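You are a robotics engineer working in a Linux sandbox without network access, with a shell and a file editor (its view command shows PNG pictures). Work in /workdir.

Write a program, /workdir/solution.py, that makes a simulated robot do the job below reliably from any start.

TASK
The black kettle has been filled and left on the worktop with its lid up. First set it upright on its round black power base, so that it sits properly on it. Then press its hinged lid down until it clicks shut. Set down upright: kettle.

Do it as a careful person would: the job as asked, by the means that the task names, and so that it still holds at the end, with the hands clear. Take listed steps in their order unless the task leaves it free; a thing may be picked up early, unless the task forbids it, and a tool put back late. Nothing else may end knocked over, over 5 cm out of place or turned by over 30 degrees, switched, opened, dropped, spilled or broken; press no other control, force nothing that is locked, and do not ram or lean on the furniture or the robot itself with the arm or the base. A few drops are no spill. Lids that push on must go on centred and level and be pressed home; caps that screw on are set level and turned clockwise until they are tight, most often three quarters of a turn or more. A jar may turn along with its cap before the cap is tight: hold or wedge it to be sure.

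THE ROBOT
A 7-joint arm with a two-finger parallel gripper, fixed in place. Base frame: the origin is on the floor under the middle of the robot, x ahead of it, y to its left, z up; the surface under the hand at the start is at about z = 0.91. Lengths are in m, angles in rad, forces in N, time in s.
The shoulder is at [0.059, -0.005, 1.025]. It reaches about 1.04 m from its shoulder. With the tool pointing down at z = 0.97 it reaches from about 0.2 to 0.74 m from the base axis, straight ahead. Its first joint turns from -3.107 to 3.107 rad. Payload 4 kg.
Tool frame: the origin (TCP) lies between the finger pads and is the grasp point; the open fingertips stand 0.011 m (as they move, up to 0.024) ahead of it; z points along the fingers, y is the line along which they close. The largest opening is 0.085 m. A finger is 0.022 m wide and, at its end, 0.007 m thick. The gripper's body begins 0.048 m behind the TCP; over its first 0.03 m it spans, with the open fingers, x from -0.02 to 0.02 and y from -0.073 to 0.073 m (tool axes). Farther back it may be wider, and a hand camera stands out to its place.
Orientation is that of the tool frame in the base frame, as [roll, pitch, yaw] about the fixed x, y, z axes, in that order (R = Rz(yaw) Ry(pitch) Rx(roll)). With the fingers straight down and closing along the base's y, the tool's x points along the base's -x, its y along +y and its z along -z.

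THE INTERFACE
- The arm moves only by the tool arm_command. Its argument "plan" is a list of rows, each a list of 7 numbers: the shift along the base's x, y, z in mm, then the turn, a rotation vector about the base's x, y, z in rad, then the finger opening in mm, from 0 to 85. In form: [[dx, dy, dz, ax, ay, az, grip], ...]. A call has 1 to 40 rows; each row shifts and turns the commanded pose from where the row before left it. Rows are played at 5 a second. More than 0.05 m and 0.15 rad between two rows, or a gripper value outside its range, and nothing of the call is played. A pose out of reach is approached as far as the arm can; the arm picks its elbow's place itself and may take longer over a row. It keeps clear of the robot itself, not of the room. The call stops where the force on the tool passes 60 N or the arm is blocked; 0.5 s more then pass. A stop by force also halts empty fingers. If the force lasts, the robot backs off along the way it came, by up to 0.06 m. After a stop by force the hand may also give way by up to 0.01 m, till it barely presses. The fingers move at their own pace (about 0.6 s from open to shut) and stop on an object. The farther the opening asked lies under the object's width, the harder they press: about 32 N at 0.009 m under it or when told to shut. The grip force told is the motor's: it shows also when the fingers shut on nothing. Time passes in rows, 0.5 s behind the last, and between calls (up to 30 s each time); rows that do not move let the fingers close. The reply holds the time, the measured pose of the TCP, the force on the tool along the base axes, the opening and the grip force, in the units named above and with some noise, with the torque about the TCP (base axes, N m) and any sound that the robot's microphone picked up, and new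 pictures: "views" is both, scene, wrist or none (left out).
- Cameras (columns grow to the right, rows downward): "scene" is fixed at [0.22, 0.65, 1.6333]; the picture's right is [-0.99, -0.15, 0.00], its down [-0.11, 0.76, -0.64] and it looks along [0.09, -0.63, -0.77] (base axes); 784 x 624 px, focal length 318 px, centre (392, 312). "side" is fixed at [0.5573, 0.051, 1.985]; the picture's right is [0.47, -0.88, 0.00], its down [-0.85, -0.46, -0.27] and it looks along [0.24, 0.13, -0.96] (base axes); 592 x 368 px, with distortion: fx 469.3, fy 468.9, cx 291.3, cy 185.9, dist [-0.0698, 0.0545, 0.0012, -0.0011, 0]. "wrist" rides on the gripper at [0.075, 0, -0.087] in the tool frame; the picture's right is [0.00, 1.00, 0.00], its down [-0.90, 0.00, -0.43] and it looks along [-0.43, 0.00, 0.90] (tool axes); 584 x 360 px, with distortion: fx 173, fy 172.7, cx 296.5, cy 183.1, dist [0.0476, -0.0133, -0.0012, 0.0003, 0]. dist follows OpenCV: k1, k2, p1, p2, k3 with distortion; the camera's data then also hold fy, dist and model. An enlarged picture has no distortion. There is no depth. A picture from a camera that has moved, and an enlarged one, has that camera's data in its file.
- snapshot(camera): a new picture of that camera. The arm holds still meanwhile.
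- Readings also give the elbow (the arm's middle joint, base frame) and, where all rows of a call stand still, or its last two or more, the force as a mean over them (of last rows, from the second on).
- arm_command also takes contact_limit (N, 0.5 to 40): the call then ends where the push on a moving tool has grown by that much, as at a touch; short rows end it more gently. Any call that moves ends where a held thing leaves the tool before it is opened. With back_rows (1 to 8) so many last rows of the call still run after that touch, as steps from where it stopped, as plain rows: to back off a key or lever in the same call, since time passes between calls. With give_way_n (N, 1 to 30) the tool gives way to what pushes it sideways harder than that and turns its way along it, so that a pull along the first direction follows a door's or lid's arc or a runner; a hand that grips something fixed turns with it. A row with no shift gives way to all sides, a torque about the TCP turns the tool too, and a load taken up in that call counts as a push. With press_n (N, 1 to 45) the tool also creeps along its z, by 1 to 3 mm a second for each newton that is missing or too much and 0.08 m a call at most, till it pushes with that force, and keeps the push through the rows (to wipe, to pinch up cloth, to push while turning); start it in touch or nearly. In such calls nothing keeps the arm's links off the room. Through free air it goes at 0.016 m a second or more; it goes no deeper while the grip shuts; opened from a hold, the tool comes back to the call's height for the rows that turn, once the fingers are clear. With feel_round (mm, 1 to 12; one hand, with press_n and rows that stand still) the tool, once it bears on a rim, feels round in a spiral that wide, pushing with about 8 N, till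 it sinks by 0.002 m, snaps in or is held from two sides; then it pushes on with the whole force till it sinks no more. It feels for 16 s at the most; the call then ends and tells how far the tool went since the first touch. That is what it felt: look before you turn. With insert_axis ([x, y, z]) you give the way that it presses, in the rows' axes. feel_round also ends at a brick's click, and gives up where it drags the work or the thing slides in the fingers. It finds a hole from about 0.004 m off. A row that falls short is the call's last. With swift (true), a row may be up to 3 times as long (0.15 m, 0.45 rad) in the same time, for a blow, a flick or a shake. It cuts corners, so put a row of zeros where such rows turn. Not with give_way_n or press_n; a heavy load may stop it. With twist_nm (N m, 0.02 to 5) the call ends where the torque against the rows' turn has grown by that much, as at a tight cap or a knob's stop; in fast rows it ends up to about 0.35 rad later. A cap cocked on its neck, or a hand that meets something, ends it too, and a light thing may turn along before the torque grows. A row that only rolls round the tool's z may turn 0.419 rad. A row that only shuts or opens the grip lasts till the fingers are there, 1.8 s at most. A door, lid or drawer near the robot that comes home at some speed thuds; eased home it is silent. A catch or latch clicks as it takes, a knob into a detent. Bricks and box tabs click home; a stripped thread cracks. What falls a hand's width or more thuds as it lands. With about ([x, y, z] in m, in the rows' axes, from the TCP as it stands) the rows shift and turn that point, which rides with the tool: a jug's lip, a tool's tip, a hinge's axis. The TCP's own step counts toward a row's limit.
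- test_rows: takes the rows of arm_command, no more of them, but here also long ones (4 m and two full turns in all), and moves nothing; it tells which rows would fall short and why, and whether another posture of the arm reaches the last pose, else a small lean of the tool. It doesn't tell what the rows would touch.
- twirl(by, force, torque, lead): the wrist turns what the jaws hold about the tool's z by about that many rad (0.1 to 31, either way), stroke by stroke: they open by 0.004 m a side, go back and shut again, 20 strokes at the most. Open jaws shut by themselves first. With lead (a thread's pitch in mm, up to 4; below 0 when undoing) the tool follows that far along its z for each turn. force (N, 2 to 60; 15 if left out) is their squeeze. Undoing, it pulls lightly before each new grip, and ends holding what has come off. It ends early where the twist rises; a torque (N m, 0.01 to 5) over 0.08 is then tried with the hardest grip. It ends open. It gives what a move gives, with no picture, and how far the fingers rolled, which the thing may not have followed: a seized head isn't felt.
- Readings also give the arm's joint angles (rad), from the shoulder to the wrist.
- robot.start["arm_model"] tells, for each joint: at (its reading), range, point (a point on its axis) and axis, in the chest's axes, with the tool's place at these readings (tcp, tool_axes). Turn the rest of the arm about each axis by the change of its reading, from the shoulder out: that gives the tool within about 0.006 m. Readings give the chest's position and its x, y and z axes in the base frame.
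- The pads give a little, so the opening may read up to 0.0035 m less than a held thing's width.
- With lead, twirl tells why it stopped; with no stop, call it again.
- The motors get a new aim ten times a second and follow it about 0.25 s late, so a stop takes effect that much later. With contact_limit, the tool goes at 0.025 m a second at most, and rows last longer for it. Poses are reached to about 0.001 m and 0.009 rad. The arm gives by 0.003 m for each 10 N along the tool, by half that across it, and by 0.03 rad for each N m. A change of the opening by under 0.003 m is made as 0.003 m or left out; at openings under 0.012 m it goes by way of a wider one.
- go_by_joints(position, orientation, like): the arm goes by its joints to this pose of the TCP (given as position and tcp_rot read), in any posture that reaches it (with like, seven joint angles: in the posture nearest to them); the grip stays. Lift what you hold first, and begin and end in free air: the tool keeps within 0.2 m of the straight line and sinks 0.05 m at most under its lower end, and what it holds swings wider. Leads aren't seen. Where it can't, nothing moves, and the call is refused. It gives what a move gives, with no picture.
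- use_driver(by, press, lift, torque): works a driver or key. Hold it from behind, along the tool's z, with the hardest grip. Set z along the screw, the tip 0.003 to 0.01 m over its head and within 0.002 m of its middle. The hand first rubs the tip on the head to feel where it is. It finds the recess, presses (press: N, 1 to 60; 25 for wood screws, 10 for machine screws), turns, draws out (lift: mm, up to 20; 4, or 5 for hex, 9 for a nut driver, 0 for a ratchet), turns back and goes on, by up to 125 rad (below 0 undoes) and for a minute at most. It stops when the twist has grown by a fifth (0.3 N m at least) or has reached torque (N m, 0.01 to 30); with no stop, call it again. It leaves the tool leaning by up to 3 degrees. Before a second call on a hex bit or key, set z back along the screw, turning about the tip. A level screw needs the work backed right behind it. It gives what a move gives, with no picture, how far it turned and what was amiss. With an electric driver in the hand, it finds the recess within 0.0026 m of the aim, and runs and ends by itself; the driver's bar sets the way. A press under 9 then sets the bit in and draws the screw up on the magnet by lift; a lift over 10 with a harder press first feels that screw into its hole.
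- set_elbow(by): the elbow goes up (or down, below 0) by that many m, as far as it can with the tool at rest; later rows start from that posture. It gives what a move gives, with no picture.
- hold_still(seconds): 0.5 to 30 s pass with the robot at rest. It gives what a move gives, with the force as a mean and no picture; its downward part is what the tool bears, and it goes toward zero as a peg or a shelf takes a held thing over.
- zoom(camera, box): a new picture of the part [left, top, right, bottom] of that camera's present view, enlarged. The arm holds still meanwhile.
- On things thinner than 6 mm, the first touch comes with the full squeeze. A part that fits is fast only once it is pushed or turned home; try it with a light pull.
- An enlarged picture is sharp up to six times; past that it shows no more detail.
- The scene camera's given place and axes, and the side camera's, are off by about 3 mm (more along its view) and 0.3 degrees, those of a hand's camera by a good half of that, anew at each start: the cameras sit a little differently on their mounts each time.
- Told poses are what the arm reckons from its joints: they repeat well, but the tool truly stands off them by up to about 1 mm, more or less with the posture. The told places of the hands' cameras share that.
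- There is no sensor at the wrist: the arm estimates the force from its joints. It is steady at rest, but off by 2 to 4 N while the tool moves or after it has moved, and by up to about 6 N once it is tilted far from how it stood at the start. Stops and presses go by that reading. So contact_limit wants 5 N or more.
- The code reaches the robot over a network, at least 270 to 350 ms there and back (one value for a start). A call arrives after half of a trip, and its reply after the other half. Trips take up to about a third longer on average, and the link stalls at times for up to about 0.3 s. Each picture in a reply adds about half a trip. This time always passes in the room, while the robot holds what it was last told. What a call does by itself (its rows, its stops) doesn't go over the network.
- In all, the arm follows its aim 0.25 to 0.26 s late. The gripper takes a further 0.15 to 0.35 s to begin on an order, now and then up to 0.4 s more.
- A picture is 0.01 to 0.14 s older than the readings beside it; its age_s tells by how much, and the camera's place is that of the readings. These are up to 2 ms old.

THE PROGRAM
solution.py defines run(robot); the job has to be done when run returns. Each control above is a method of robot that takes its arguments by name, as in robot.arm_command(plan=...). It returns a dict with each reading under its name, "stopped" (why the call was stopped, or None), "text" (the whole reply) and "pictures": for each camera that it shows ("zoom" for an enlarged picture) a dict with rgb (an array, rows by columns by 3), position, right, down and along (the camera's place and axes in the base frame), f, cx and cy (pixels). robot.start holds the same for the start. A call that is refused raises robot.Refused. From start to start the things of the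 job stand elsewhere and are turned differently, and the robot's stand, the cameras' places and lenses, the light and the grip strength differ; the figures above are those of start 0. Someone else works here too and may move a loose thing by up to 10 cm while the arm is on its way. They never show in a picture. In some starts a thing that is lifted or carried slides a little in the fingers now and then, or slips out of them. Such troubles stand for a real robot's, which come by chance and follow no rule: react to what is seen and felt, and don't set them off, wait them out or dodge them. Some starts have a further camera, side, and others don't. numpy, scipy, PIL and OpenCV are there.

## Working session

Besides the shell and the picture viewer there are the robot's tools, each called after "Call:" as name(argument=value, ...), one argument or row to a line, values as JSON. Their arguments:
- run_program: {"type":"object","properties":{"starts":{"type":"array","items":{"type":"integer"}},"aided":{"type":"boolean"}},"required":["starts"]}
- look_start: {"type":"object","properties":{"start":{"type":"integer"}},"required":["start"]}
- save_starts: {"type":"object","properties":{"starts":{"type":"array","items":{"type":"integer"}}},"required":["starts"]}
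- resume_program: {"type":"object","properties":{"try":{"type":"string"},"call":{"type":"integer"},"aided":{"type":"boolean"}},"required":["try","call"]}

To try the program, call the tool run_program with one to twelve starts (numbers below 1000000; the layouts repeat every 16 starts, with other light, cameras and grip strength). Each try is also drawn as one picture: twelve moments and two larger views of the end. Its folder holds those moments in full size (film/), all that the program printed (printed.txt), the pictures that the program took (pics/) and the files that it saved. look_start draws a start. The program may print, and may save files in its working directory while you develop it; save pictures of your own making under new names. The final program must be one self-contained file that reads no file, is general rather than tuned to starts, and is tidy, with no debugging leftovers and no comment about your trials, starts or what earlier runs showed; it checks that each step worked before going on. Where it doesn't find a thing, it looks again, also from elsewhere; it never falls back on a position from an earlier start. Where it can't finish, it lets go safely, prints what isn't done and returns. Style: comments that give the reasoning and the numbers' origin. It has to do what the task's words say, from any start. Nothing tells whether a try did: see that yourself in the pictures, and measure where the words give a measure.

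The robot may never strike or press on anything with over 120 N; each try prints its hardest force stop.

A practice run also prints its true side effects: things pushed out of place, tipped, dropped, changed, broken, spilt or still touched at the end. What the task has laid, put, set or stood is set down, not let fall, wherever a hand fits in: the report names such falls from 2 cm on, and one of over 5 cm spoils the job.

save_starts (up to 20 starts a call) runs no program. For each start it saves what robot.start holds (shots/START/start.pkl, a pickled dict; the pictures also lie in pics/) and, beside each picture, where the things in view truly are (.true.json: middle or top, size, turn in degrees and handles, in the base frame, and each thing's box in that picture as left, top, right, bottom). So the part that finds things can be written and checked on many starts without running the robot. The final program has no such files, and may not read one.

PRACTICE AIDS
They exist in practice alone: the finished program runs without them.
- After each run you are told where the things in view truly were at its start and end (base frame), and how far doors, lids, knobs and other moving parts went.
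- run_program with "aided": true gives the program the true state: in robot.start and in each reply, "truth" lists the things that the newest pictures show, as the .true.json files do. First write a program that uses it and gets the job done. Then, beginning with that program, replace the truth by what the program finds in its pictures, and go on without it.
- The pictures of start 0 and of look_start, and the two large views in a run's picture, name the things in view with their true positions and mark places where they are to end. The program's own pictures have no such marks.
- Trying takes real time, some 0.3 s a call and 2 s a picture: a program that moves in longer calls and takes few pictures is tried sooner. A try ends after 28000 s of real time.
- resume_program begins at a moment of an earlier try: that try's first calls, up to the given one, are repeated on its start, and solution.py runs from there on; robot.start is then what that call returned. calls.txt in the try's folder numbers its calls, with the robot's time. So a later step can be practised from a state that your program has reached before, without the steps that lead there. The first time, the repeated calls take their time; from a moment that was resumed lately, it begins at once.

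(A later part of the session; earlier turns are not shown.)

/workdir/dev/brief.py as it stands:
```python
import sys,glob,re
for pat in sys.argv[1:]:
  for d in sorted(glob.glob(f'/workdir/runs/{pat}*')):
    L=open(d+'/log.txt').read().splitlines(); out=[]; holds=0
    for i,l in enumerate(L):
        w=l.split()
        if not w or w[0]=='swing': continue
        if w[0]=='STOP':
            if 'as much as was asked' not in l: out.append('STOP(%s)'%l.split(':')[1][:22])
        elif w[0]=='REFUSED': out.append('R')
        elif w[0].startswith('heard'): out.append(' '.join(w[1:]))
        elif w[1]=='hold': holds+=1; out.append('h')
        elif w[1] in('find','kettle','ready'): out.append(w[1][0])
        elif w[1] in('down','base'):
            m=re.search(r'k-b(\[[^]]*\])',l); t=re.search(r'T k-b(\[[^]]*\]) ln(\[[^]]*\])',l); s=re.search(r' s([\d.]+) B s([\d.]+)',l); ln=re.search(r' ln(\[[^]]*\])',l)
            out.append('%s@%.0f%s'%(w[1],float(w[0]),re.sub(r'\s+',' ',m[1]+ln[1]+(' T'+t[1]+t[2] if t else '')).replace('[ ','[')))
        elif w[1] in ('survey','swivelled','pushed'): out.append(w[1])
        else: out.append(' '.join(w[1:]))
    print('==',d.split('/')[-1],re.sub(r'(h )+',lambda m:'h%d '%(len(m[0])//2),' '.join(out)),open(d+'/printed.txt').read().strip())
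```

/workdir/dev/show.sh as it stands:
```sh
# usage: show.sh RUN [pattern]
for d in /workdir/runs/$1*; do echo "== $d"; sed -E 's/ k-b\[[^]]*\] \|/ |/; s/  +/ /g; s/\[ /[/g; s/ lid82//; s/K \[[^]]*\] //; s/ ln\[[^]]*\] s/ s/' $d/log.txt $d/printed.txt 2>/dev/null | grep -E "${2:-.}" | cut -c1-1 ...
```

Call:
run_program(
  starts=[101,102,103,104,105,106,107,108],
)

```text
start 101: the program ran to its end; ended at 173 s after 80 calls; force stops 0; side effects: none; picture: runs/038_start101/film.png
truly, at the start (base frame, m): kettle middle [0.519, -0.42, 1.008], turned 92.0 degrees; kettle base top [0.489, -0.777, 0.927], turned -165.0 degrees; kettle lid middle [0.518, -0.398, 1.166], turned to 81.9 degrees (shut 0.0, open 82.0)
truly, at the end (base frame, m): kettle middle [0.504, -0.747, 1.024], turned 57.0 degrees; kettle base top [0.489, -0.777, 0.927], turned -165.0 degrees; kettle lid middle [0.488, -0.771, 1.125], turned to -0.0 degrees (shut 0.0, open 82.0)
truly, parts that move: kettle lid turns from 0 (shut) to 82 (open) degrees: 81.9 at the start, -0 to 82 on the way, -0 at the end; hob power key slides from 0 (shut) to 2 (open) mm: -0 at the start, -0 to -0 on the way, -0 at the end; hob minus key slides from 0 (shut) to 2 (open) mm: -0 at the start, -0 to -0 on the way, -0 at the end; hob plus key slides from 0 (shut) to 2 (open) mm: -0 at the start, -0 to -0 on the way, -0 at the end; kettle switch turns from 0 (shut) to 14 (open) degrees: -0 at the start, -0 to -0 on the way, 0 at the end; kettle socket switch turns from 0 (shut) to 16 (open) degrees: 16 at the start, 16 to 16 on the way, 16 at the end; dryer water tank slides from 0 (shut) to 260 (open) mm: 0 at the start, 0 to 0 on the way, 0 at the end; dryer dial turns from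 0 (shut) to 300 (open) degrees: 0 at the start, 0 to 0 on the way, 0 at the end
Done; lean 0.4

start 102: the program ran to its end; ended at 308 s after 139 calls; force stops 0; side effects: none; picture: runs/038_start102/film.png
truly, at the start (base frame, m): kettle middle [0.738, 0.204, 1.008], turned -92.0 degrees; kettle base top [0.9, -0.153, 0.927], turned 21.0 degrees; kettle lid middle [0.737, 0.182, 1.166], turned to 81.9 degrees (shut 0.0, open 82.0); kettle switch middle [0.64, 0.184, 0.932], turned to -0.0 degrees (shut 0.0, open 14.0); hob power key middle [0.367, -0.063, 0.916], slid to -0.0 (shut 0.0, open 0.002); hob minus key middle [0.339, -0.091, 0.916], slid to -0.0 (shut 0.0, open 0.002); hob plus key middle [0.31, -0.12, 0.916], slid to -0.0 (shut 0.0, open 0.002); pan lid middle [0.438, -0.269, 1.021], turned -135.0 degrees; hob one zone key middle [0.268, -0.162, 0.916], slid to -0.0 (shut 0.0, open 0.002); dryer dial middle [0.371, -0.043, 0.762], turned to 0.0 degrees (shut 0.0, open 300.0); saucepan middle [0.422, -0.322, 0.967], turned -107.0 degrees; dryer water tank middle [0.671, 0.095, 0.762], slid to 0.0 (shut 0.0, open 0.26); dryer power button middle [0.323, -0.094, 0.795], slid to -0.0 (shut 0.0, open 0.003); hob two zone key middle [0.24, -0.19, 0.916], slid to -0.0 (shut 0.0, open 0.002); pan lid middle [0.643, -0.325, 1.031], turned -135.0 degrees; dryer start button middle [0.323, -0.094, 0.75], slid to -0.0 (shut 0.0, open 0.003)
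truly, at the end (base frame, m): kettle middle [0.892, -0.127, 1.024], turned 111.0 degrees; kettle base top [0.902, -0.154, 0.927], turned 19.0 degrees; kettle lid middle [0.902, -0.153, 1.125], turned to -0.0 degrees (shut 0.0, open 82.0)
truly, parts that move: kettle lid turns from 0 (shut) to 82 (open) degrees: 81.9 at the start, -0 to 82 on the way, -0 at the end; kettle switch turns from 0 (shut) to 14 (open) degrees: -0 at the start, -0 to -0 on the way, 0 at the end; hob power key slides from 0 (shut) to 2 (open) mm: -0 at the start, -0 to -0 on the way, -0 at the end; hob minus key slides from 0 (shut) to 2 (open) mm: -0 at the start, -0 to -0 on the way, -0 at the end; hob plus key slides from 0 (shut) to 2 (open) mm: -0 at the start, -0 to -0 on the way, -0 at the end; hob one zone key slides from 0 (shut) to 2 (open) mm: -0 at the start, -0 to -0 on the way, -0 at the end; dryer dial turns from 0 (shut) to 300 (open) degrees: 0 at the start, 0 to 0 on the way, 0 at the end; dryer water tank slides from 0 (shut) to 260 (open) mm: 0 at the start, 0 to 0 on the way, 0 at the end
Done; lean 0.9

start 103: the program ran to its end; ended at 213 s after 102 calls; force stops 0; side effects: none; picture: runs/038_start103/film.png
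truly, at the start (base frame, m): kettle middle [0.634, 0.078, 1.008], turned -169.0 degrees; kettle base top [0.893, -0.135, 0.927], turned 144.0 degrees; kettle lid middle [0.613, 0.074, 1.166], turned to 81.9 degrees (shut 0.0, open 82.0); hob power key middle [0.332, -0.028, 0.916], slid to -0.0 (shut 0.0, open 0.002); hob minus key middle [0.303, -0.056, 0.916], slid to -0.0 (shut 0.0, open 0.002); hob plus key middle [0.275, -0.084, 0.916], slid to -0.0 (shut 0.0, open 0.002); pan lid middle [0.403, -0.233, 1.021], turned -135.0 degrees; hob one zone key middle [0.233, -0.127, 0.916], slid to -0.0 (shut 0.0, open 0.002); hob two zone key middle [0.204, -0.155, 0.916], slid to -0.0 (shut 0.0, open 0.002); saucepan middle [0.387, -0.287, 0.967], turned -107.0 degrees; kettle switch middle [0.593, 0.169, 0.932], turned to -0.0 degrees (shut 0.0, open 14.0); hob three zone key middle [0.176, -0.183, 0.916], slid to -0.0 (shut 0.0, open 0.002); dryer dial middle [0.336, -0.008, 0.762], turned to 0.0 degrees (shut 0.0, open 300.0); hob four zone key middle [0.148, -0.211, 0.916], slid to -0.0 (shut 0.0, open 0.002); dryer start button middle [0.288, -0.059, 0.75], slid to -0.0 (shut 0.0, open 0.003); pan lid middle [0.608, -0.29, 1.031], turned -135.0 degrees
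truly, at the end (base frame, m): kettle middle [0.884, -0.108, 1.024], turned 105.0 degrees; kettle base top [0.893, -0.135, 0.927], turned 144.0 degrees; kettle lid middle [0.891, -0.135, 1.125], turned to -0.0 degrees (shut 0.0, open 82.0); toaster browning dial middle [0.892, 0.119, 0.948], turned to 100.0 degrees (shut 0.0, open 250.0)
truly, parts that move: kettle lid turns from 0 (shut) to 82 (open) degrees: 81.9 at the start, 0 to 81.9 on the way, -0 at the end; hob power key slides from 0 (shut) to 2 (open) mm: -0 at the start, -0 to -0 on the way, -0 at the end; hob minus key slides from 0 (shut) to 2 (open) mm: -0 at the start, -0 to -0 on the way, -0 at the end; hob plus key slides from 0 (shut) to 2 (open) mm: -0 at the start, -0 to -0 on the way, -0 at the end; hob one zone key slides from 0 (shut) to 2 (open) mm: -0 at the start, -0 to -0 on the way, -0 at the end; hob two zone key slides from 0 (shut) to 2 (open) mm: -0 at the start, -0 to -0 on the way, -0 at the end; kettle switch turns from 0 (shut) to 14 (open) degrees: -0 at the start, -0 to -0 on the way, 0 at the end; hob three zone key slides from 0 (shut) to 2 (open) mm: -0 at the start, -0 to -0 on the way, -0 at the end
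Done; lean 0.7

start 104: the program ran to its end; ended at 185 s after 82 calls; force stops 0; side effects: none; picture: runs/038_start104/film.png
truly, at the start (base frame, m): kettle middle [0.785, 0.226, 1.008], turned 105.0 degrees; kettle base top [0.856, -0.115, 0.927], turned -169.0 degrees; kettle lid middle [0.779, 0.246, 1.166], turned to 81.9 degrees (shut 0.0, open 82.0); hob power key middle [0.402, -0.098, 0.916], slid to -0.0 (shut 0.0, open 0.002); hob minus key middle [0.374, -0.127, 0.916], slid to -0.0 (shut 0.0, open 0.002); hob plus key middle [0.346, -0.155, 0.916], slid to -0.0 (shut 0.0, open 0.002); hob one zone key middle [0.303, -0.197, 0.916], slid to -0.0 (shut 0.0, open 0.002); pan lid middle [0.474, -0.304, 1.021], turned -135.0 degrees; dryer dial middle [0.407, -0.079, 0.762], turned to 0.0 degrees (shut 0.0, open 300.0); dryer power button middle [0.358, -0.129, 0.795], slid to -0.0 (shut 0.0, open 0.003); dryer water tank middle [0.707, 0.06, 0.762], slid to 0.0 (shut 0.0, open 0.26); hob two zone key middle [0.275, -0.226, 0.916], slid to -0.0 (shut 0.0, open 0.002); saucepan middle [0.457, -0.357, 0.967], turned -107.0 degrees
truly, at the end (base frame, m): kettle middle [0.844, -0.089, 1.024], turned 112.0 degrees; kettle base top [0.856, -0.115, 0.927], turned -169.0 degrees; kettle lid middle [0.854, -0.115, 1.125], turned to -0.0 degrees (shut 0.0, open 82.0); hob power key middle [0.402, -0.098, 0.916], slid to -0.0 (shut 0.0, open 0.002)
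truly, parts that move: kettle lid turns from 0 (shut) to 82 (open) degrees: 81.9 at the start, -0 to 81.9 on the way, -0 at the end; hob power key slides from 0 (shut) to 2 (open) mm: -0 at the start, -0 to -0 on the way, -0 at the end; hob minus key slides from 0 (shut) to 2 (open) mm: -0 at the start, -0 to -0 on the way, -0 at the end; hob plus key slides from 0 (shut) to 2 (open) mm: -0 at the start, -0 to -0 on the way, -0 at the end; hob one zone key slides from 0 (shut) to 2 (open) mm: -0 at the start, -0 to -0 on the way, -0 at the end; dryer dial turns from 0 (shut) to 300 (open) degrees: 0 at the start, 0 to 0 on the way, 0 at the end; dryer power button slides from 0 (shut) to 3 (open) mm: -0 at the start, -0 to -0 on the way, -0 at the end; dryer water tank slides from 0 (shut) to 260 (open) mm: 0 at the start, 0 to 0 on the way, 0 at the end
Done; lean 0.8

start 105: the program ran to its end; ended at 302 s after 139 calls; force stops 0; side effects: none; picture: runs/038_start105/film.png
truly, at the start (base frame, m): kettle middle [0.615, 0.059, 1.008], turned -59.0 degrees; kettle base top [0.845, -0.165, 0.927], turned -50.0 degrees; kettle lid middle [0.627, 0.04, 1.166], turned to 81.9 degrees (shut 0.0, open 82.0); hob power key middle [0.332, -0.098, 0.916], slid to -0.0 (shut 0.0, open 0.002); hob minus key middle [0.303, -0.127, 0.916], slid to -0.0 (shut 0.0, open 0.002); kettle switch middle [0.545, -0.012, 0.932], turned to -0.0 degrees (shut 0.0, open 14.0); hob plus key middle [0.275, -0.155, 0.916], slid to -0.0 (shut 0.0, open 0.002); hob one zone key middle [0.233, -0.197, 0.916], slid to -0.0 (shut 0.0, open 0.002); pan lid middle [0.403, -0.304, 1.021], turned -135.0 degrees; hob two zone key middle [0.204, -0.226, 0.916],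 slid to -0.0 (shut 0.0, open 0.002); saucepan middle [0.387, -0.357, 0.967], turned -107.0 degrees; dryer dial middle [0.336, -0.079, 0.762], turned to 0.0 degrees (shut 0.0, open 300.0); hob three zone key middle [0.176, -0.254, 0.916], slid to -0.0 (shut 0.0, open 0.002); hob four zone key middle [0.148, -0.282, 0.916], slid to -0.0 (shut 0.0, open 0.002); pan lid middle [0.608, -0.361, 1.031], turned -135.0 degrees
truly, at the end (base frame, m): kettle middle [0.841, -0.133, 1.024], turned 92.0 degrees; kettle base top [0.845, -0.165, 0.927], turned -50.0 degrees; kettle lid middle [0.841, -0.161, 1.125], turned to -0.0 degrees (shut 0.0, open 82.0)
truly, parts that move: kettle lid turns from 0 (shut) to 82 (open) degrees: 81.9 at the start, -0 to 81.9 on the way, -0 at the end; hob power key slides from 0 (shut) to 2 (open) mm: -0 at the start, -0 to -0 on the way, -0 at the end; hob minus key slides from 0 (shut) to 2 (open) mm: -0 at the start, -0 to -0 on the way, -0 at the end; kettle switch turns from 0 (shut) to 14 (open) degrees: -0 at the start, -0 to -0 on the way, 0 at the end; hob plus key slides from 0 (shut) to 2 (open) mm: -0 at the start, -0 to -0 on the way, -0 at the end; hob one zone key slides from 0 (shut) to 2 (open) mm: -0 at the start, -0 to -0 on the way, -0 at the end; hob two zone key slides from 0 (shut) to 2 (open) mm: -0 at the start, -0 to -0 on the way, -0 at the end; dryer dial turns from 0 (shut) to 300 (open) degrees: 0 at the start, 0 to 0 on the way, 0 at the end
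Done; lean 0.5

start 106: the program ran to its end; ended at 221 s after 102 calls; force stops 0; side effects: none; picture: runs/038_start106/film.png
truly, at the start (base frame, m): kettle middle [0.668, 0.201, 1.008], turned -71.0 degrees; kettle base top [0.756, -0.107, 0.927], turned -52.0 degrees; kettle lid middle [0.675, 0.18, 1.166], turned to 81.9 degrees (shut 0.0, open 82.0); kettle switch middle [0.584, 0.147, 0.932], turned to -0.0 degrees (shut 0.0, open 14.0); hob power key middle [0.332, -0.098, 0.916], slid to -0.0 (shut 0.0, open 0.002); hob minus key middle [0.303, -0.127, 0.916], slid to -0.0 (shut 0.0, open 0.002); hob plus key middle [0.275, -0.155, 0.916], slid to -0.0 (shut 0.0, open 0.002); kettle base middle [0.756, -0.107, 0.921], turned -52.0 degrees; dryer water tank middle [0.636, 0.06, 0.762], slid to 0.0 (shut 0.0, open 0.26); pan lid middle [0.403, -0.304, 1.021], turned -135.0 degrees; dryer dial middle [0.336, -0.079, 0.762], turned to 0.0 degrees (shut 0.0, open 300.0); hob one zone key middle [0.233, -0.197, 0.916], slid to -0.0 (shut 0.0, open 0.002); toaster browning dial middle [0.892, 0.048, 0.948], turned to 100.0 degrees (shut 0.0, open 250.0)
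truly, at the end (base frame, m): kettle middle [0.752, -0.078, 1.024], turned 105.0 degrees; kettle base top [0.756, -0.107, 0.927], turned -52.0 degrees; kettle lid middle [0.759, -0.106, 1.125], turned to -0.0 degrees (shut 0.0, open 82.0); hob power key middle [0.332, -0.098, 0.916], slid to -0.0 (shut 0.0, open 0.002); hob minus key middle [0.303, -0.127, 0.916], slid to -0.0 (shut 0.0, open 0.002)
truly, parts that move: kettle lid turns from 0 (shut) to 82 (open) degrees: 81.9 at the start, -0 to 82 on the way, -0 at the end; kettle switch turns from 0 (shut) to 14 (open) degrees: -0 at the start, -0 to -0 on the way, 0 at the end; hob power key slides from 0 (shut) to 2 (open) mm: -0 at the start, -0 to -0 on the way, -0 at the end; hob minus key slides from 0 (shut) to 2 (open) mm: -0 at the start, -0 to -0 on the way, -0 at the end; hob plus key slides from 0 (shut) to 2 (open) mm: -0 at the start, -0 to -0 on the way, -0 at the end; dryer water tank slides from 0 (shut) to 260 (open) mm: 0 at the start, 0 to 0 on the way, 0 at the end; dryer dial turns from 0 (shut) to 300 (open) degrees: 0 at the start, 0 to 0 on the way, 0 at the end; hob one zone key slides from 0 (shut) to 2 (open) mm: -0 at the start, -0 to -0 on the way, -0 at the end
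Done; lean 0.5

start 107: the program ran to its end; ended at 182 s after 84 calls; force stops 0; side effects: none; picture: runs/038_start107/film.png
truly, at the start (base frame, m): kettle middle [0.672, 0.208, 1.008], turned -167.0 degrees; kettle base top [0.824, -0.093, 0.927], turned -1.0 degrees; kettle lid middle [0.651, 0.202, 1.166], turned to 81.9 degrees (shut 0.0, open 82.0); hob power key middle [0.367, -0.063, 0.916], slid to -0.0 (shut 0.0, open 0.002); hob minus key middle [0.339, -0.091, 0.916], slid to -0.0 (shut 0.0, open 0.002); kettle switch middle [0.627, 0.296, 0.932], turned to -0.0 degrees (shut 0.0, open 14.0); hob plus key middle [0.31, -0.12, 0.916], slid to -0.0 (shut 0.0, open 0.002); pan lid middle [0.438, -0.269, 1.021], turned -135.0 degrees; hob one zone key middle [0.268, -0.162, 0.916], slid to -0.0 (shut 0.0, open 0.002); dryer dial middle [0.371, -0.043, 0.762], turned to 0.0 degrees (shut 0.0, open 300.0); dryer water tank middle [0.671, 0.095, 0.762], slid to 0.0 (shut 0.0, open 0.26); saucepan middle [0.422, -0.322, 0.967], turned -107.0 degrees; hob two zone key middle [0.24, -0.19, 0.916], slid to -0.0 (shut 0.0, open 0.002); kettle base middle [0.824, -0.093, 0.921], turned -1.0 degrees
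truly, at the end (base frame, m): kettle middle [0.808, -0.066, 1.024], turned 113.0 degrees; kettle base top [0.824, -0.093, 0.927], turned -2.0 degrees; kettle lid middle [0.819, -0.092, 1.125], turned to -0.0 degrees (shut 0.0, open 82.0); hob power key middle [0.367, -0.063, 0.916], slid to -0.0 (shut 0.0, open 0.002)
truly, parts that move: kettle lid turns from 0 (shut) to 82 (open) degrees: 81.9 at the start, -0 to 81.9 on the way, -0 at the end; hob power key slides from 0 (shut) to 2 (open) mm: -0 at the start, -0 to -0 on the way, -0 at the end; hob minus key slides from 0 (shut) to 2 (open) mm: -0 at the start, -0 to -0 on the way, -0 at the end; kettle switch turns from 0 (shut) to 14 (open) degrees: -0 at the start, -0 to -0 on the way, 0 at the end; hob plus key slides from 0 (shut) to 2 (open) mm: -0 at the start, -0 to -0 on the way, -0 at the end; hob one zone key slides from 0 (shut) to 2 (open) mm: -0 at the start, -0 to -0 on the way, -0 at the end; dryer dial turns from 0 (shut) to 300 (open) degrees: 0 at the start, 0 to 0 on the way, 0 at the end; dryer water tank slides from 0 (shut) to 260 (open) mm: 0 at the start, 0 to 0 on the way, 0 at the end
Done; lean 0.5

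start 108: the program ran to its end; ended at 227 s after 99 calls; force stops 0; side effects: none; picture: runs/038_start108/film.png
truly, at the start (base frame, m): kettle middle [0.636, 0.203, 1.008], turned -51.0 degrees; kettle base top [0.769, -0.042, 0.927], turned -97.0 degrees; kettle lid middle [0.65, 0.187, 1.166], turned to 81.9 degrees (shut 0.0, open 82.0); kettle switch middle [0.576, 0.124, 0.932], turned to -0.0 degrees (shut 0.0, open 14.0); hob power key middle [0.332, -0.028, 0.916], slid to -0.0 (shut 0.0, open 0.002); hob minus key middle [0.303, -0.056, 0.916], slid to -0.0 (shut 0.0, open 0.002); hob plus key middle [0.275, -0.084, 0.916], slid to -0.0 (shut 0.0, open 0.002); pan lid middle [0.403, -0.233, 1.021], turned -135.0 degrees; kettle base middle [0.769, -0.042, 0.921], turned -97.0 degrees; dryer water tank middle [0.636, 0.131, 0.762], slid to 0.0 (shut 0.0, open 0.26); hob one zone key middle [0.233, -0.127, 0.916], slid to -0.0 (shut 0.0, open 0.002); saucepan middle [0.387, -0.287, 0.967], turned -107.0 degrees; dryer dial middle [0.336, -0.008, 0.762], turned to 0.0 degrees (shut 0.0, open 300.0); pan lid middle [0.608, -0.29, 1.031], turned -135.0 degrees; hob two zone key middle [0.204, -0.155, 0.916], slid to -0.0 (shut 0.0, open 0.002); stew pan middle [0.608, -0.29, 0.964], turned -135.0 degrees
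truly, at the end (base frame, m): kettle middle [0.759, -0.014, 1.024], turned 112.0 degrees; kettle base top [0.769, -0.042, 0.927], turned -97.0 degrees; kettle lid middle [0.769, -0.04, 1.125], turned to -0.0 degrees (shut 0.0, open 82.0); hob power key middle [0.332, -0.028, 0.916], slid to -0.0 (shut 0.0, open 0.002); hob minus key middle [0.303, -0.056, 0.916], slid to -0.0 (shut 0.0, open 0.002); pan lid middle [0.403, -0.233, 1.021], turned -135.0 degrees
truly, parts that move: kettle lid turns from 0 (shut) to 82 (open) degrees: 81.9 at the start, -0 to 82 on the way, -0 at the end; kettle switch turns from 0 (shut) to 14 (open) degrees: -0 at the start, -0 to -0 on the way, 0 at the end; hob power key slides from 0 (shut) to 2 (open) mm: -0 at the start, -0 to -0 on the way, -0 at the end; hob minus key slides from 0 (shut) to 2 (open) mm: -0 at the start, -0 to -0 on the way, -0 at the end; hob plus key slides from 0 (shut) to 2 (open) mm: -0 at the start, -0 to -0 on the way, -0 at the end; dryer water tank slides from 0 (shut) to 260 (open) mm: 0 at the start, 0 to 0 on the way, 0 at the end; hob one zone key slides from 0 (shut) to 2 (open) mm: -0 at the start, -0 to -0 on the way, -0 at the end; dryer dial turns from 0 (shut) to 300 (open) degrees: 0 at the start, 0 to 0 on the way, 0 at the end
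Done; lean 1.0
```

```bash
cd /workdir && python3 dev/brief.py 038; sh dev/show.sh 038 ' find '
```

```text
== 038_start101 survey R f k base@23[32 324 0][-0. 0.] route [-33.0, 203.0, 57.0] [-27.0, 53.0, 57.0] 0.0 R r h10 down@88[1 -2 13][1. 0.3] f k base@113[-3 6 14][-0.5 -0.3] R r pushed click 149.3 pressed 1.0 -1.31 9.8 15.0 f k base@170[-2 3 13][-0.3 -0.1] Done; lean 0.4
== 038_start102 survey f k base@24[-160 390 0][-0. 0.] swivel -94.89 -30.34 26.21 r swivelled f k base@79[-178 435 0][0. -0.] route [-156.0, 114.0, 105.0] [-59.0, 0.0, 105.0] 0.0 r h3 down@116[-180 381 38][-1.7 -0.2] STOP( the held thing left t) f k base@140[-192 427 0][-0. -0.] route [-156.0, 114.0, 115.0] [-59.0, 0.0, 115.0] 0.0 r h15 down@225[-1 -1 18][1. -0.4] f k base@249[-1 1 15][-0.7 -0.3] r pushed click 285.8 pressed 1.0 -1.0 10.3 15.0 R f k base@306[0 -1 14][-0.8 -0.5] Done; lean 0.9
== 038_start103 survey f k base@25[-225 218 0][0. -0.] swivel -28.48 -10.3 51.38 r swivelled f k base@60[-226 234 0][-0. 0.] route [-159.0, 110.0, 106.0] [-59.0, -1.0, 106.0] 0.0 r h10 down@132[0 -1 18][0.7 -0.1] f k base@156[-4 2 18][-0.7 0.1] R R r pushed click 190.2 pressed 1.0 -3.78 12.0 15.0 f k base@211[-4 1 17][-0.7 0. ] Done; lean 0.7
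== 038_start104 survey f k base@23[-62 309 0][0. -0.] route [-166.0, 128.0, 112.0] [-47.0, 36.0, 112.0] 0.0 r h11 down@98[-1 -2 18][1.2 0.4] f k base@126[1 -1 15][-0.2 0.1] r pushed click 163.9 pressed 1.0 -1.76 11.4 15.0 f k base@183[0 0 15][0.3 0.7] Done; lean 0.8
== 038_start105 survey f k base@25[-249 253 0][-0. -0.] swivel -70.6 -41.11 51.06 r swivelled f k base@62[-267 251 0][0. 0.] swivel -61.36 -61.47 50.68 r swivelled f k base@100[-275 266 0][-0. 0.] route [-154.0, 117.0, 93.0] [-59.0, 1.0, 93.0] 0.0 moved 0.24 [-4.83, -1.98, 0.0] f k base@135[-279 263 0][-0. -0.] route [-170.0, 115.0, 93.0] [-57.0, 16.0, 93.0] 0.0 r h12 down@217[-1 1 20][0.6 -0.1] f k base@247[-5 3 17][-1. -1.2] r pushed click 281.8 pressed 1.0 -4.86 15.4 21.0 f k base@300[-5 4 17][-0.3 -0.4] Done; lean 0.5
== 038_start106 survey f k base@27[-98 338 0][-0. -0.] swivel -94.49 -81.65 50.22 r swivelled f k base@66[-121 336 0][-0. -0.] route [-165.0, 129.0, 106.0] [-47.0, 37.0, 106.0] 0.0 r h12 down@143[3 0 17][0.2 0. ] f k base@165[3 0 17][-0. -0.4] r pushed click 200.8 pressed 1.0 -2.74 13.7 15.0 f k base@219[3 1 16][-0.5 -0.2] Done; lean 0.5
== 038_start107 survey f k base@23[-119 308 0][-0. -0.] route [-169.0, 124.0, 118.0] [-48.0, 35.0, 118.0] 0.0 r h12 down@97[-3 -1 14][0.9 -0.4] f k base@121[-5 -1 17][0.3 -0.1] r pushed click 160.3 pressed 1.0 -3.1 15.7 18.0 R f k base@180[-5 -1 15][-0.4 -0.3] Done; lean 0.5
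== 038_start108 survey f k base@24[-154 271 0][-0. -0.] swivel -106.96 -91.67 49.98 r swivelled f k base@67[-181 262 0][0. -0.] route [-13.0, 205.0, 111.0] [-22.0, 55.0, 111.0] 0.0 r h11 down@142[0 2 15][0.5 0.1] f k base@166[1 2 16][0.4 0.7] r pushed click 205.3 pressed 1.0 -3.56 14.3 15.0 f k base@225[2 1 15][0.9 0.5] Done; lean 1.0
== /workdir/runs/038_start101
 18.4 find 0.47 0.55 0.39
104.6 find 0.51 0.65 0.41
161.7 find 0.37 0.1 0.48
== /workdir/runs/038_start102
 18.5 find 0.54 0.5 0.52
 73.3 find 0.57 0.46 0.47
134.8 find 0.61 0.46 0.53
241.1 find 0.43 0.79 0.32
298.2 find 0.35 0.09 0.42
== /workdir/runs/038_start103
 20.6 find 0.61 0.51 0.52
 55.3 find 0.54 0.54 0.45
148.4 find 0.45 0.74 0.32
203.5 find 0.29 0.08 0.42
== /workdir/runs/038_start104
 18.1 find 0.5 0.39 0.5
118.6 find 0.48 0.76 0.34
175.4 find 0.32 0.15 0.42
== /workdir/runs/038_start105
 20.9 find 0.49 0.42 0.36
 57.7 find 0.44 0.21 0.41
 95.4 find 0.51 0.45 0.43
130.5 find 0.41 0.04 0.51
239.8 find 0.31 0.09 0.41
292.1 find 0.34 0.09 0.43
== /workdir/runs/038_start106
 22.0 find 0.55 0.34 0.51
 60.8 find 0.57 0.74 0.44
157.7 find 0.51 0.65 0.41
211.8 find 0.4 0.09 0.54
== /workdir/runs/038_start107
 18.3 find 0.59 0.58 0.49
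113.6 find 0.49 0.66 0.35
172.1 find 0.38 0.04 0.52
== /workdir/runs/038_start108
 18.9 find 0.4 0.53 0.37
 61.6 find 0.51 0.48 0.43
158.4 find 0.46 0.58 0.38
217.0 find 0.39 0.1 0.52
```

Call:
run_program(
  starts=[109,110,111,112,113,114,115,116],
)

```text
start 109: the program ran to its end; ended at 188 s after 88 calls; force stops 0; side effects: kettle base was pushed out of place; kettle base cord was pushed out of place; picture: runs/039_start109/film.png
truly, at the start (base frame, m): kettle middle [0.68, 0.1, 1.008], turned 157.0 degrees; kettle base top [0.887, -0.221, 0.927], turned 52.0 degrees; kettle lid middle [0.659, 0.108, 1.166], turned to 81.9 degrees (shut 0.0, open 82.0); hob power key middle [0.367, -0.063, 0.916], slid to -0.0 (shut 0.0, open 0.002); hob minus key middle [0.339, -0.091, 0.916], slid to -0.0 (shut 0.0, open 0.002); hob plus key middle [0.31, -0.12, 0.916], slid to -0.0 (shut 0.0, open 0.002); hob one zone key middle [0.268, -0.162, 0.916], slid to -0.0 (shut 0.0, open 0.002); pan lid middle [0.438, -0.269, 1.021], turned -135.0 degrees; hob two zone key middle [0.24, -0.19, 0.916], slid to -0.0 (shut 0.0, open 0.002); hob three zone key middle [0.211, -0.218, 0.916], slid to -0.0 (shut 0.0, open 0.002); saucepan middle [0.422, -0.322, 0.967], turned -107.0 degrees; dryer dial middle [0.371, -0.043, 0.762], turned to 0.0 degrees (shut 0.0, open 300.0); hob four zone key middle [0.183, -0.247, 0.916], slid to -0.0 (shut 0.0, open 0.002); dryer start button middle [0.323, -0.094, 0.75], slid to -0.0 (shut 0.0, open 0.003); kettle switch middle [0.695, 0.198, 0.932], turned to -0.0 degrees (shut 0.0, open 14.0); pan lid middle [0.643, -0.325, 1.031], turned -135.0 degrees
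truly, at the end (base frame, m): kettle middle [0.907, -0.201, 1.024], turned 89.0 degrees; kettle base top [0.904, -0.236, 0.927], turned 86.0 degrees; kettle lid middle [0.906, -0.229, 1.125], turned to -0.0 degrees (shut 0.0, open 82.0); pan lid middle [0.643, -0.325, 1.031], turned -135.0 degrees; pan lid middle [0.438, -0.269, 1.021], turned -135.0 degrees
truly, parts that move: kettle lid turns from 0 (shut) to 82 (open) degrees: 81.9 at the start, -0 to 82 on the way, -0 at the end; hob power key slides from 0 (shut) to 2 (open) mm: -0 at the start, -0 to -0 on the way, -0 at the end; hob minus key slides from 0 (shut) to 2 (open) mm: -0 at the start, -0 to -0 on the way, -0 at the end; hob plus key slides from 0 (shut) to 2 (open) mm: -0 at the start, -0 to -0 on the way, -0 at the end; hob one zone key slides from 0 (shut) to 2 (open) mm: -0 at the start, -0 to -0 on the way, -0 at the end; hob two zone key slides from 0 (shut) to 2 (open) mm: -0 at the start, -0 to -0 on the way, -0 at the end; hob three zone key slides from 0 (shut) to 2 (open) mm: -0 at the start, -0 to -0 on the way, -0 at the end; dryer dial turns from 0 (shut) to 300 (open) degrees: 0 at the start, 0 to 0 on the way, 0 at the end
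Done; lean 0.5

start 110: the program ran to its end; ended at 178 s after 83 calls; force stops 0; side effects: none; picture: runs/039_start110/film.png
truly, at the start (base frame, m): kettle middle [0.71, 0.178, 1.008], turned 108.0 degrees; kettle base top [0.823, -0.149, 0.927], turned 58.0 degrees; kettle lid middle [0.703, 0.199, 1.166], turned to 81.9 degrees (shut 0.0, open 82.0); hob power key middle [0.332, -0.098, 0.916], slid to -0.0 (shut 0.0, open 0.002); hob minus key middle [0.303, -0.127, 0.916], slid to -0.0 (shut 0.0, open 0.002); dryer water tank middle [0.636, 0.06, 0.762], slid to 0.0 (shut 0.0, open 0.26); pan lid middle [0.403, -0.304, 1.021], turned -135.0 degrees; kettle switch middle [0.794, 0.231, 0.932], turned to -0.0 degrees (shut 0.0, open 14.0); dryer dial middle [0.336, -0.079, 0.762], turned to 0.0 degrees (shut 0.0, open 300.0); kettle cord middle [0.827, -0.192, 1.03]; saucepan middle [0.387, -0.357, 0.967], turned -107.0 degrees; toaster browning dial middle [0.892, 0.048, 0.948], turned to 100.0 degrees (shut 0.0, open 250.0); kettle base middle [0.823, -0.149, 0.921], turned 58.0 degrees; pan lid middle [0.608, -0.361, 1.031], turned -135.0 degrees
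truly, at the end (base frame, m): kettle middle [0.8, -0.128, 1.024], turned 131.0 degrees; kettle base top [0.821, -0.157, 0.927], turned 65.0 degrees; kettle lid middle [0.818, -0.149, 1.125], turned to -0.0 degrees (shut 0.0, open 82.0)
truly, parts that move: kettle lid turns from 0 (shut) to 82 (open) degrees: 81.9 at the start, -0 to 82 on the way, -0 at the end; hob power key slides from 0 (shut) to 2 (open) mm: -0 at the start, -0 to -0 on the way, -0 at the end; hob minus key slides from 0 (shut) to 2 (open) mm: -0 at the start, -0 to -0 on the way, -0 at the end; dryer water tank slides from 0 (shut) to 260 (open) mm: 0 at the start, 0 to 0 on the way, 0 at the end; kettle switch turns from 0 (shut) to 14 (open) degrees: -0 at the start, -0 to -0 on the way, 0 at the end; dryer dial turns from 0 (shut) to 300 (open) degrees: 0 at the start, 0 to 0 on the way, 0 at the end; toaster browning dial turns from 0 (shut) to 250 (open) degrees: 100 at the start, 100 to 100 on the way, 100 at the end; toaster lever slides from 0 (shut) to 76 (open) mm: -0 at the start, -0 to -0 on the way, -0 at the end
Done; lean 0.8

start 111: the program ran to its end; ended at 206 s after 94 calls; force stops 0; side effects: none; picture: runs/039_start111/film.png
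truly, at the start (base frame, m): kettle middle [0.704, 0.152, 1.008], turned 31.0 degrees; kettle base top [0.814, -0.121, 0.927], turned -173.0 degrees; kettle lid middle [0.723, 0.164, 1.166], turned to 81.9 degrees (shut 0.0, open 82.0); hob power key middle [0.332, -0.028, 0.916], slid to -0.0 (shut 0.0, open 0.002); hob minus key middle [0.303, -0.056, 0.916], slid to -0.0 (shut 0.0, open 0.002); hob plus key middle [0.275, -0.084, 0.916], slid to -0.0 (shut 0.0, open 0.002); pan lid middle [0.403, -0.233, 1.021], turned -135.0 degrees; hob one zone key middle [0.233, -0.127, 0.916], slid to -0.0 (shut 0.0, open 0.002); hob two zone key middle [0.204, -0.155, 0.916], slid to -0.0 (shut 0.0, open 0.002); saucepan middle [0.387, -0.287, 0.967], turned -107.0 degrees; hob three zone key middle [0.176, -0.183, 0.916], slid to -0.0 (shut 0.0, open 0.002); dryer dial middle [0.336, -0.008, 0.762], turned to 0.0 degrees (shut 0.0, open 300.0); pan lid middle [0.608, -0.29, 1.031], turned -135.0 degrees; stew pan middle [0.608, -0.29, 0.964], turned -135.0 degrees
truly, at the end (base frame, m): kettle middle [0.802, -0.094, 1.024], turned 116.0 degrees; kettle base top [0.814, -0.121, 0.927], turned -173.0 degrees; kettle lid middle [0.813, -0.12, 1.125], turned to -0.0 degrees (shut 0.0, open 82.0); pan lid middle [0.403, -0.233, 1.021], turned -135.0 degrees
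truly, parts that move: kettle lid turns from 0 (shut) to 82 (open) degrees: 81.9 at the start, -0 to 82 on the way, -0 at the end; hob power key slides from 0 (shut) to 2 (open) mm: -0 at the start, -0 to -0 on the way, -0 at the end; hob minus key slides from 0 (shut) to 2 (open) mm: -0 at the start, -0 to -0 on the way, -0 at the end; hob plus key slides from 0 (shut) to 2 (open) mm: -0 at the start, -0 to -0 on the way, -0 at the end; hob one zone key slides from 0 (shut) to 2 (open) mm: -0 at the start, -0 to -0 on the way, -0 at the end; hob two zone key slides from 0 (shut) to 2 (open) mm: -0 at the start, -0 to -0 on the way, -0 at the end; hob three zone key slides from 0 (shut) to 2 (open) mm: -0 at the start, -0 to -0 on the way, -0 at the end; dryer dial turns from 0 (shut) to 300 (open) degrees: 0 at the start, 0 to 0 on the way, 0 at the end
Done; lean 0.6

start 112: the program ran to its end; ended at 404 s after 189 calls; force stops 0; side effects: none; picture: runs/039_start112/film.png
truly, at the start (base frame, m): kettle middle [0.781, 0.251, 1.008], turned 135.0 degrees; kettle base top [0.841, -0.134, 0.927], turned 0.0 degrees; kettle lid middle [0.765, 0.266, 1.166], turned to 81.9 degrees (shut 0.0, open 82.0); hob power key middle [0.367, -0.063, 0.916], slid to -0.0 (shut 0.0, open 0.002); hob minus key middle [0.339, -0.091, 0.916], slid to -0.0 (shut 0.0, open 0.002); hob plus key middle [0.31, -0.12, 0.916], slid to -0.0 (shut 0.0, open 0.002); pan lid middle [0.438, -0.269, 1.021], turned -135.0 degrees; hob one zone key middle [0.268, -0.162, 0.916], slid to -0.0 (shut 0.0, open 0.002); dryer dial middle [0.371, -0.043, 0.762], turned to 0.0 degrees (shut 0.0, open 300.0); dryer water tank middle [0.671, 0.095, 0.762], slid to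 0.0 (shut 0.0, open 0.26); saucepan middle [0.422, -0.322, 0.967], turned -107.0 degrees; hob two zone key middle [0.24, -0.19, 0.916], slid to -0.0 (shut 0.0, open 0.002)
truly, at the end (base frame, m): kettle middle [0.829, -0.109, 1.029], turned 110.0 degrees; kettle base top [0.84, -0.135, 0.927], turned -6.0 degrees; kettle lid middle [0.831, -0.137, 1.13], turned to -0.0 degrees (shut 0.0, open 82.0); hob power key middle [0.367, -0.063, 0.916], slid to -0.0 (shut 0.0, open 0.002)
truly, parts that move: kettle lid turns from 0 (shut) to 82 (open) degrees: 81.9 at the start, -0 to 82 on the way, -0 at the end; hob power key slides from 0 (shut) to 2 (open) mm: -0 at the start, -0 to -0 on the way, -0 at the end; hob minus key slides from 0 (shut) to 2 (open) mm: -0 at the start, -0 to -0 on the way, -0 at the end; hob plus key slides from 0 (shut) to 2 (open) mm: -0 at the start, -0 to -0 on the way, -0 at the end; hob one zone key slides from 0 (shut) to 2 (open) mm: -0 at the start, -0 to -0 on the way, -0 at the end; dryer dial turns from 0 (shut) to 300 (open) degrees: 0 at the start, 0 to 0 on the way, 0 at the end; dryer water tank slides from 0 (shut) to 260 (open) mm: 0 at the start, 0 to 0 on the way, 0 at the end; hob two zone key slides from 0 (shut) to 2 (open) mm: -0 at the start, -0 to -0 on the way, -0 at the end
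Done; lean 3.3

start 113: the program ran to its end; ended at 37 s after 16 calls; force stops 1, the hardest at 60 N; side effects: none; picture: runs/039_start113/film.png
truly, at the start (base frame, m): kettle middle [0.626, 0.214, 1.008], turned -106.0 degrees; kettle base top [0.791, -0.218, 0.928], turned 138.0 degrees; kettle lid middle [0.62, 0.193, 1.166], turned to 81.9 degrees (shut 0.0, open 82.0); kettle switch middle [0.526, 0.216, 0.932], turned to -0.0 degrees (shut 0.0, open 14.0); hob power key middle [0.296, -0.063, 0.916], slid to -0.0 (shut 0.0, open 0.002); hob minus key middle [0.268, -0.091, 0.916], slid to -0.0 (shut 0.0, open 0.002); dryer water tank middle [0.601, 0.095, 0.762], slid to 0.0 (shut 0.0, open 0.26); hob plus key middle [0.24, -0.12, 0.916], slid to -0.0 (shut 0.0, open 0.002); pan lid middle [0.368, -0.269, 1.021], turned -135.0 degrees; toaster browning dial middle [0.857, 0.084, 0.948], turned to 100.0 degrees (shut 0.0, open 250.0); pan lid middle [0.573, -0.325, 1.031], turned -135.0 degrees; dryer dial middle [0.301, -0.043, 0.762], turned to 0.0 degrees (shut 0.0, open 300.0); saucepan middle [0.351, -0.322, 0.967], turned -107.0 degrees; hob one zone key middle [0.197, -0.162, 0.916], slid to -0.0 (shut 0.0, open 0.002); stew pan middle [0.573, -0.325, 0.964], turned -135.0 degrees
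truly, at the end (base frame, m): kettle middle [0.626, 0.214, 1.008], turned -106.0 degrees; kettle base top [0.791, -0.218, 0.928], turned 138.0 degrees; kettle lid middle [0.62, 0.193, 1.166], turned to 81.9 degrees (shut 0.0, open 82.0); kettle switch middle [0.526, 0.216, 0.932], turned to -0.0 degrees (shut 0.0, open 14.0); toaster lever middle [0.945, 0.038, 1.037], slid to -0.0 (shut 0.0, open 0.076); toaster browning dial middle [0.857, 0.084, 0.948], turned to 100.0 degrees (shut 0.0, open 250.0); kettle plug middle [0.91, -0.254, 1.2], turned -135.0 degrees; coffee cup middle [0.977, 0.218, 1.159], turned 89.0 degrees; cooker isolator switch middle [0.976, -0.198, 1.195], turned to 16.0 degrees (shut 0.0, open 16.0); pan lid middle [0.573, -0.325, 1.031], turned -135.0 degrees; toaster middle [0.967, 0.016, 1.005], turned -135.0 degrees
truly, parts that move: kettle lid turns from 0 (shut) to 82 (open) degrees: 81.9 at the start, 81.9 to 81.9 on the way, 81.9 at the end; kettle switch turns from 0 (shut) to 14 (open) degrees: -0 at the start, -0 to -0 on the way, -0 at the end; hob power key slides from 0 (shut) to 2 (open) mm: -0 at the start, -0 to -0 on the way, -0 at the end; hob minus key slides from 0 (shut) to 2 (open) mm: -0 at the start, -0 to -0 on the way, -0 at the end; dryer water tank slides from 0 (shut) to 260 (open) mm: 0 at the start, 0 to 0 on the way, 0 at the end; hob plus key slides from 0 (shut) to 2 (open) mm: -0 at the start, -0 to -0 on the way, -0 at the end; toaster browning dial turns from 0 (shut) to 250 (open) degrees: 100 at the start, 100 to 100 on the way, 100 at the end; dryer dial turns from 0 (shut) to 300 (open) degrees: 0 at the start, 0 to 0 on the way, 0 at the end
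Not done: the way up is blocked

start 114: the program ran to its end; ended at 182 s after 84 calls; force stops 0; side effects: none; picture: runs/039_start114/film.png
truly, at the start (base frame, m): kettle middle [0.625, 0.229, 1.008], turned 119.0 degrees; kettle base top [0.805, -0.117, 0.927], turned 55.0 degrees; kettle lid middle [0.614, 0.248, 1.166], turned to 81.9 degrees (shut 0.0, open 82.0); hob power key middle [0.332, -0.028, 0.916], slid to -0.0 (shut 0.0, open 0.002); hob minus key middle [0.303, -0.056, 0.916], slid to -0.0 (shut 0.0, open 0.002); hob plus key middle [0.275, -0.084, 0.916], slid to -0.0 (shut 0.0, open 0.002); kettle switch middle [0.697, 0.297, 0.932], turned to -0.0 degrees (shut 0.0, open 14.0); pan lid middle [0.403, -0.233, 1.021], turned -135.0 degrees; dryer water tank middle [0.636, 0.131, 0.762], slid to 0.0 (shut 0.0, open 0.26); saucepan middle [0.387, -0.287, 0.967], turned -107.0 degrees; dryer dial middle [0.336, -0.008, 0.762], turned to 0.0 degrees (shut 0.0, open 300.0); kettle cord middle [0.819, -0.138, 1.03]; pan lid middle [0.608, -0.29, 1.031], turned -135.0 degrees; kettle base middle [0.805, -0.117, 0.921], turned 55.0 degrees; stew pan middle [0.608, -0.29, 0.964], turned -135.0 degrees; toaster browning dial middle [0.892, 0.119, 0.948], turned to 100.0 degrees (shut 0.0, open 250.0)
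truly, at the end (base frame, m): kettle middle [0.785, -0.11, 1.024], turned 130.0 degrees; kettle base top [0.805, -0.139, 0.927], turned 72.0 degrees; kettle lid middle [0.802, -0.132, 1.125], turned to -0.0 degrees (shut 0.0, open 82.0); hob power key middle [0.332, -0.028, 0.916], slid to -0.0 (shut 0.0, open 0.002); pan lid middle [0.403, -0.233, 1.021], turned -135.0 degrees; hob minus key middle [0.303, -0.056, 0.916], slid to -0.0 (shut 0.0, open 0.002)
truly, parts that move: kettle lid turns from 0 (shut) to 82 (open) degrees: 81.9 at the start, -0 to 81.9 on the way, -0 at the end; hob power key slides from 0 (shut) to 2 (open) mm: -0 at the start, -0 to -0 on the way, -0 at the end; hob minus key slides from 0 (shut) to 2 (open) mm: -0 at the start, -0 to -0 on the way, -0 at the end; hob plus key slides from 0 (shut) to 2 (open) mm: -0 at the start, -0 to -0 on the way, -0 at the end; kettle switch turns from 0 (shut) to 14 (open) degrees: -0 at the start, -0 to -0 on the way, 0 at the end; dryer water tank slides from 0 (shut) to 260 (open) mm: 0 at the start, 0 to 0 on the way, 0 at the end; dryer dial turns from 0 (shut) to 300 (open) degrees: 0 at the start, 0 to 0 on the way, 0 at the end; toaster browning dial turns from 0 (shut) to 250 (open) degrees: 100 at the start, 100 to 100 on the way, 100 at the end
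Done; lean 0.3

start 115: the program ran to its end; ended at 175 s after 83 calls; force stops 0; side effects: none; picture: runs/039_start115/film.png
truly, at the start (base frame, m): kettle middle [0.744, 0.271, 1.008], turned 166.0 degrees; kettle base top [0.805, -0.08, 0.927], turned -67.0 degrees; kettle lid middle [0.723, 0.276, 1.166], turned to 81.9 degrees (shut 0.0, open 82.0); pan lid middle [0.403, -0.233, 1.021], turned -135.0 degrees; pan lid middle [0.608, -0.29, 1.031], turned -135.0 degrees; saucepan middle [0.387, -0.287, 0.967], turned -107.0 degrees; hob power key middle [0.332, -0.028, 0.916], slid to -0.0 (shut 0.0, open 0.002); stew pan middle [0.608, -0.29, 0.964], turned -135.0 degrees; hob minus key middle [0.303, -0.056, 0.916], slid to -0.0 (shut 0.0, open 0.002); hob plus key middle [0.275, -0.084, 0.916], slid to -0.0 (shut 0.0, open 0.002); hob one zone key middle [0.233, -0.127, 0.916], slid to -0.0 (shut 0.0, open 0.002); hob two zone key middle [0.204, -0.155, 0.916], slid to -0.0 (shut 0.0, open 0.002); hob three zone key middle [0.176, -0.183, 0.916], slid to -0.0 (shut 0.0, open 0.002); kettle base middle [0.805, -0.08, 0.921], turned -67.0 degrees; dryer dial middle [0.336, -0.008, 0.762], turned to 0.0 degrees (shut 0.0, open 300.0); hob four zone key middle [0.148, -0.211, 0.916], slid to -0.0 (shut 0.0, open 0.002)
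truly, at the end (base frame, m): kettle middle [0.789, -0.052, 1.024], turned 118.0 degrees; kettle base top [0.805, -0.08, 0.927], turned -67.0 degrees; kettle lid middle [0.801, -0.077, 1.125], turned to -0.0 degrees (shut 0.0, open 82.0); hob power key middle [0.332, -0.028, 0.916], slid to -0.0 (shut 0.0, open 0.002); pan lid middle [0.403, -0.233, 1.021], turned -135.0 degrees; hob minus key middle [0.303, -0.056, 0.916], slid to -0.0 (shut 0.0, open 0.002)
truly, parts that move: kettle lid turns from 0 (shut) to 82 (open) degrees: 81.9 at the start, -0 to 81.9 on the way, -0 at the end; hob power key slides from 0 (shut) to 2 (open) mm: -0 at the start, -0 to -0 on the way, -0 at the end; hob minus key slides from 0 (shut) to 2 (open) mm: -0 at the start, -0 to -0 on the way, -0 at the end; hob plus key slides from 0 (shut) to 2 (open) mm: -0 at the start, -0 to -0 on the way, -0 at the end; hob one zone key slides from 0 (shut) to 2 (open) mm: -0 at the start, -0 to -0 on the way, -0 at the end; hob two zone key slides from 0 (shut) to 2 (open) mm: -0 at the start, -0 to -0 on the way, -0 at the end; hob three zone key slides from 0 (shut) to 2 (open) mm: -0 at the start, -0 to -0 on the way, -0 at the end; dryer dial turns from 0 (shut) to 300 (open) degrees: 0 at the start, 0 to 0 on the way, 0 at the end
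Done; lean 1.5

start 116: the program ran to its end; ended at 178 s after 82 calls; force stops 0; side effects: none; picture: runs/039_start116/film.png
truly, at the start (base frame, m): kettle middle [0.661, 0.187, 1.008], turned 178.0 degrees; kettle base top [0.882, -0.136, 0.927], turned -22.0 degrees; kettle lid middle [0.639, 0.188, 1.166], turned to 81.9 degrees (shut 0.0, open 82.0); hob power key middle [0.367, -0.063, 0.916], slid to -0.0 (shut 0.0, open 0.002); hob minus key middle [0.339, -0.091, 0.916], slid to -0.0 (shut 0.0, open 0.002); kettle switch middle [0.641, 0.285, 0.932], turned to -0.0 degrees (shut 0.0, open 14.0); hob plus key middle [0.31, -0.12, 0.916], slid to -0.0 (shut 0.0, open 0.002); pan lid middle [0.438, -0.269, 1.021], turned -135.0 degrees; dryer dial middle [0.371, -0.043, 0.762], turned to 0.0 degrees (shut 0.0, open 300.0); saucepan middle [0.422, -0.322, 0.967], turned -107.0 degrees; dryer water tank middle [0.671, 0.095, 0.762], slid to 0.0 (shut 0.0, open 0.26); pan lid middle [0.643, -0.325, 1.031], turned -135.0 degrees
truly, at the end (base frame, m): kettle middle [0.865, -0.111, 1.024], turned 121.0 degrees; kettle base top [0.882, -0.136, 0.927], turned -22.0 degrees; kettle lid middle [0.879, -0.135, 1.125], turned to -0.0 degrees (shut 0.0, open 82.0)
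truly, parts that move: kettle lid turns from 0 (shut) to 82 (open) degrees: 81.9 at the start, -0 to 82 on the way, -0 at the end; hob power key slides from 0 (shut) to 2 (open) mm: -0 at the start, -0 to -0 on the way, -0 at the end; hob minus key slides from 0 (shut) to 2 (open) mm: -0 at the start, -0 to -0 on the way, -0 at the end; kettle switch turns from 0 (shut) to 14 (open) degrees: -0 at the start, -0 to -0 on the way, 0 at the end; hob plus key slides from 0 (shut) to 2 (open) mm: -0 at the start, -0 to -0 on the way, -0 at the end; dryer dial turns from 0 (shut) to 300 (open) degrees: 0 at the start, 0 to 0 on the way, 0 at the end; dryer water tank slides from 0 (shut) to 260 (open) mm: 0 at the start, 0 to 0 on the way, 0 at the end; toaster browning dial turns from 0 (shut) to 250 (open) degrees: 100 at the start, 100 to 100 on the way, 100 at the end
Done; lean 1.2
```

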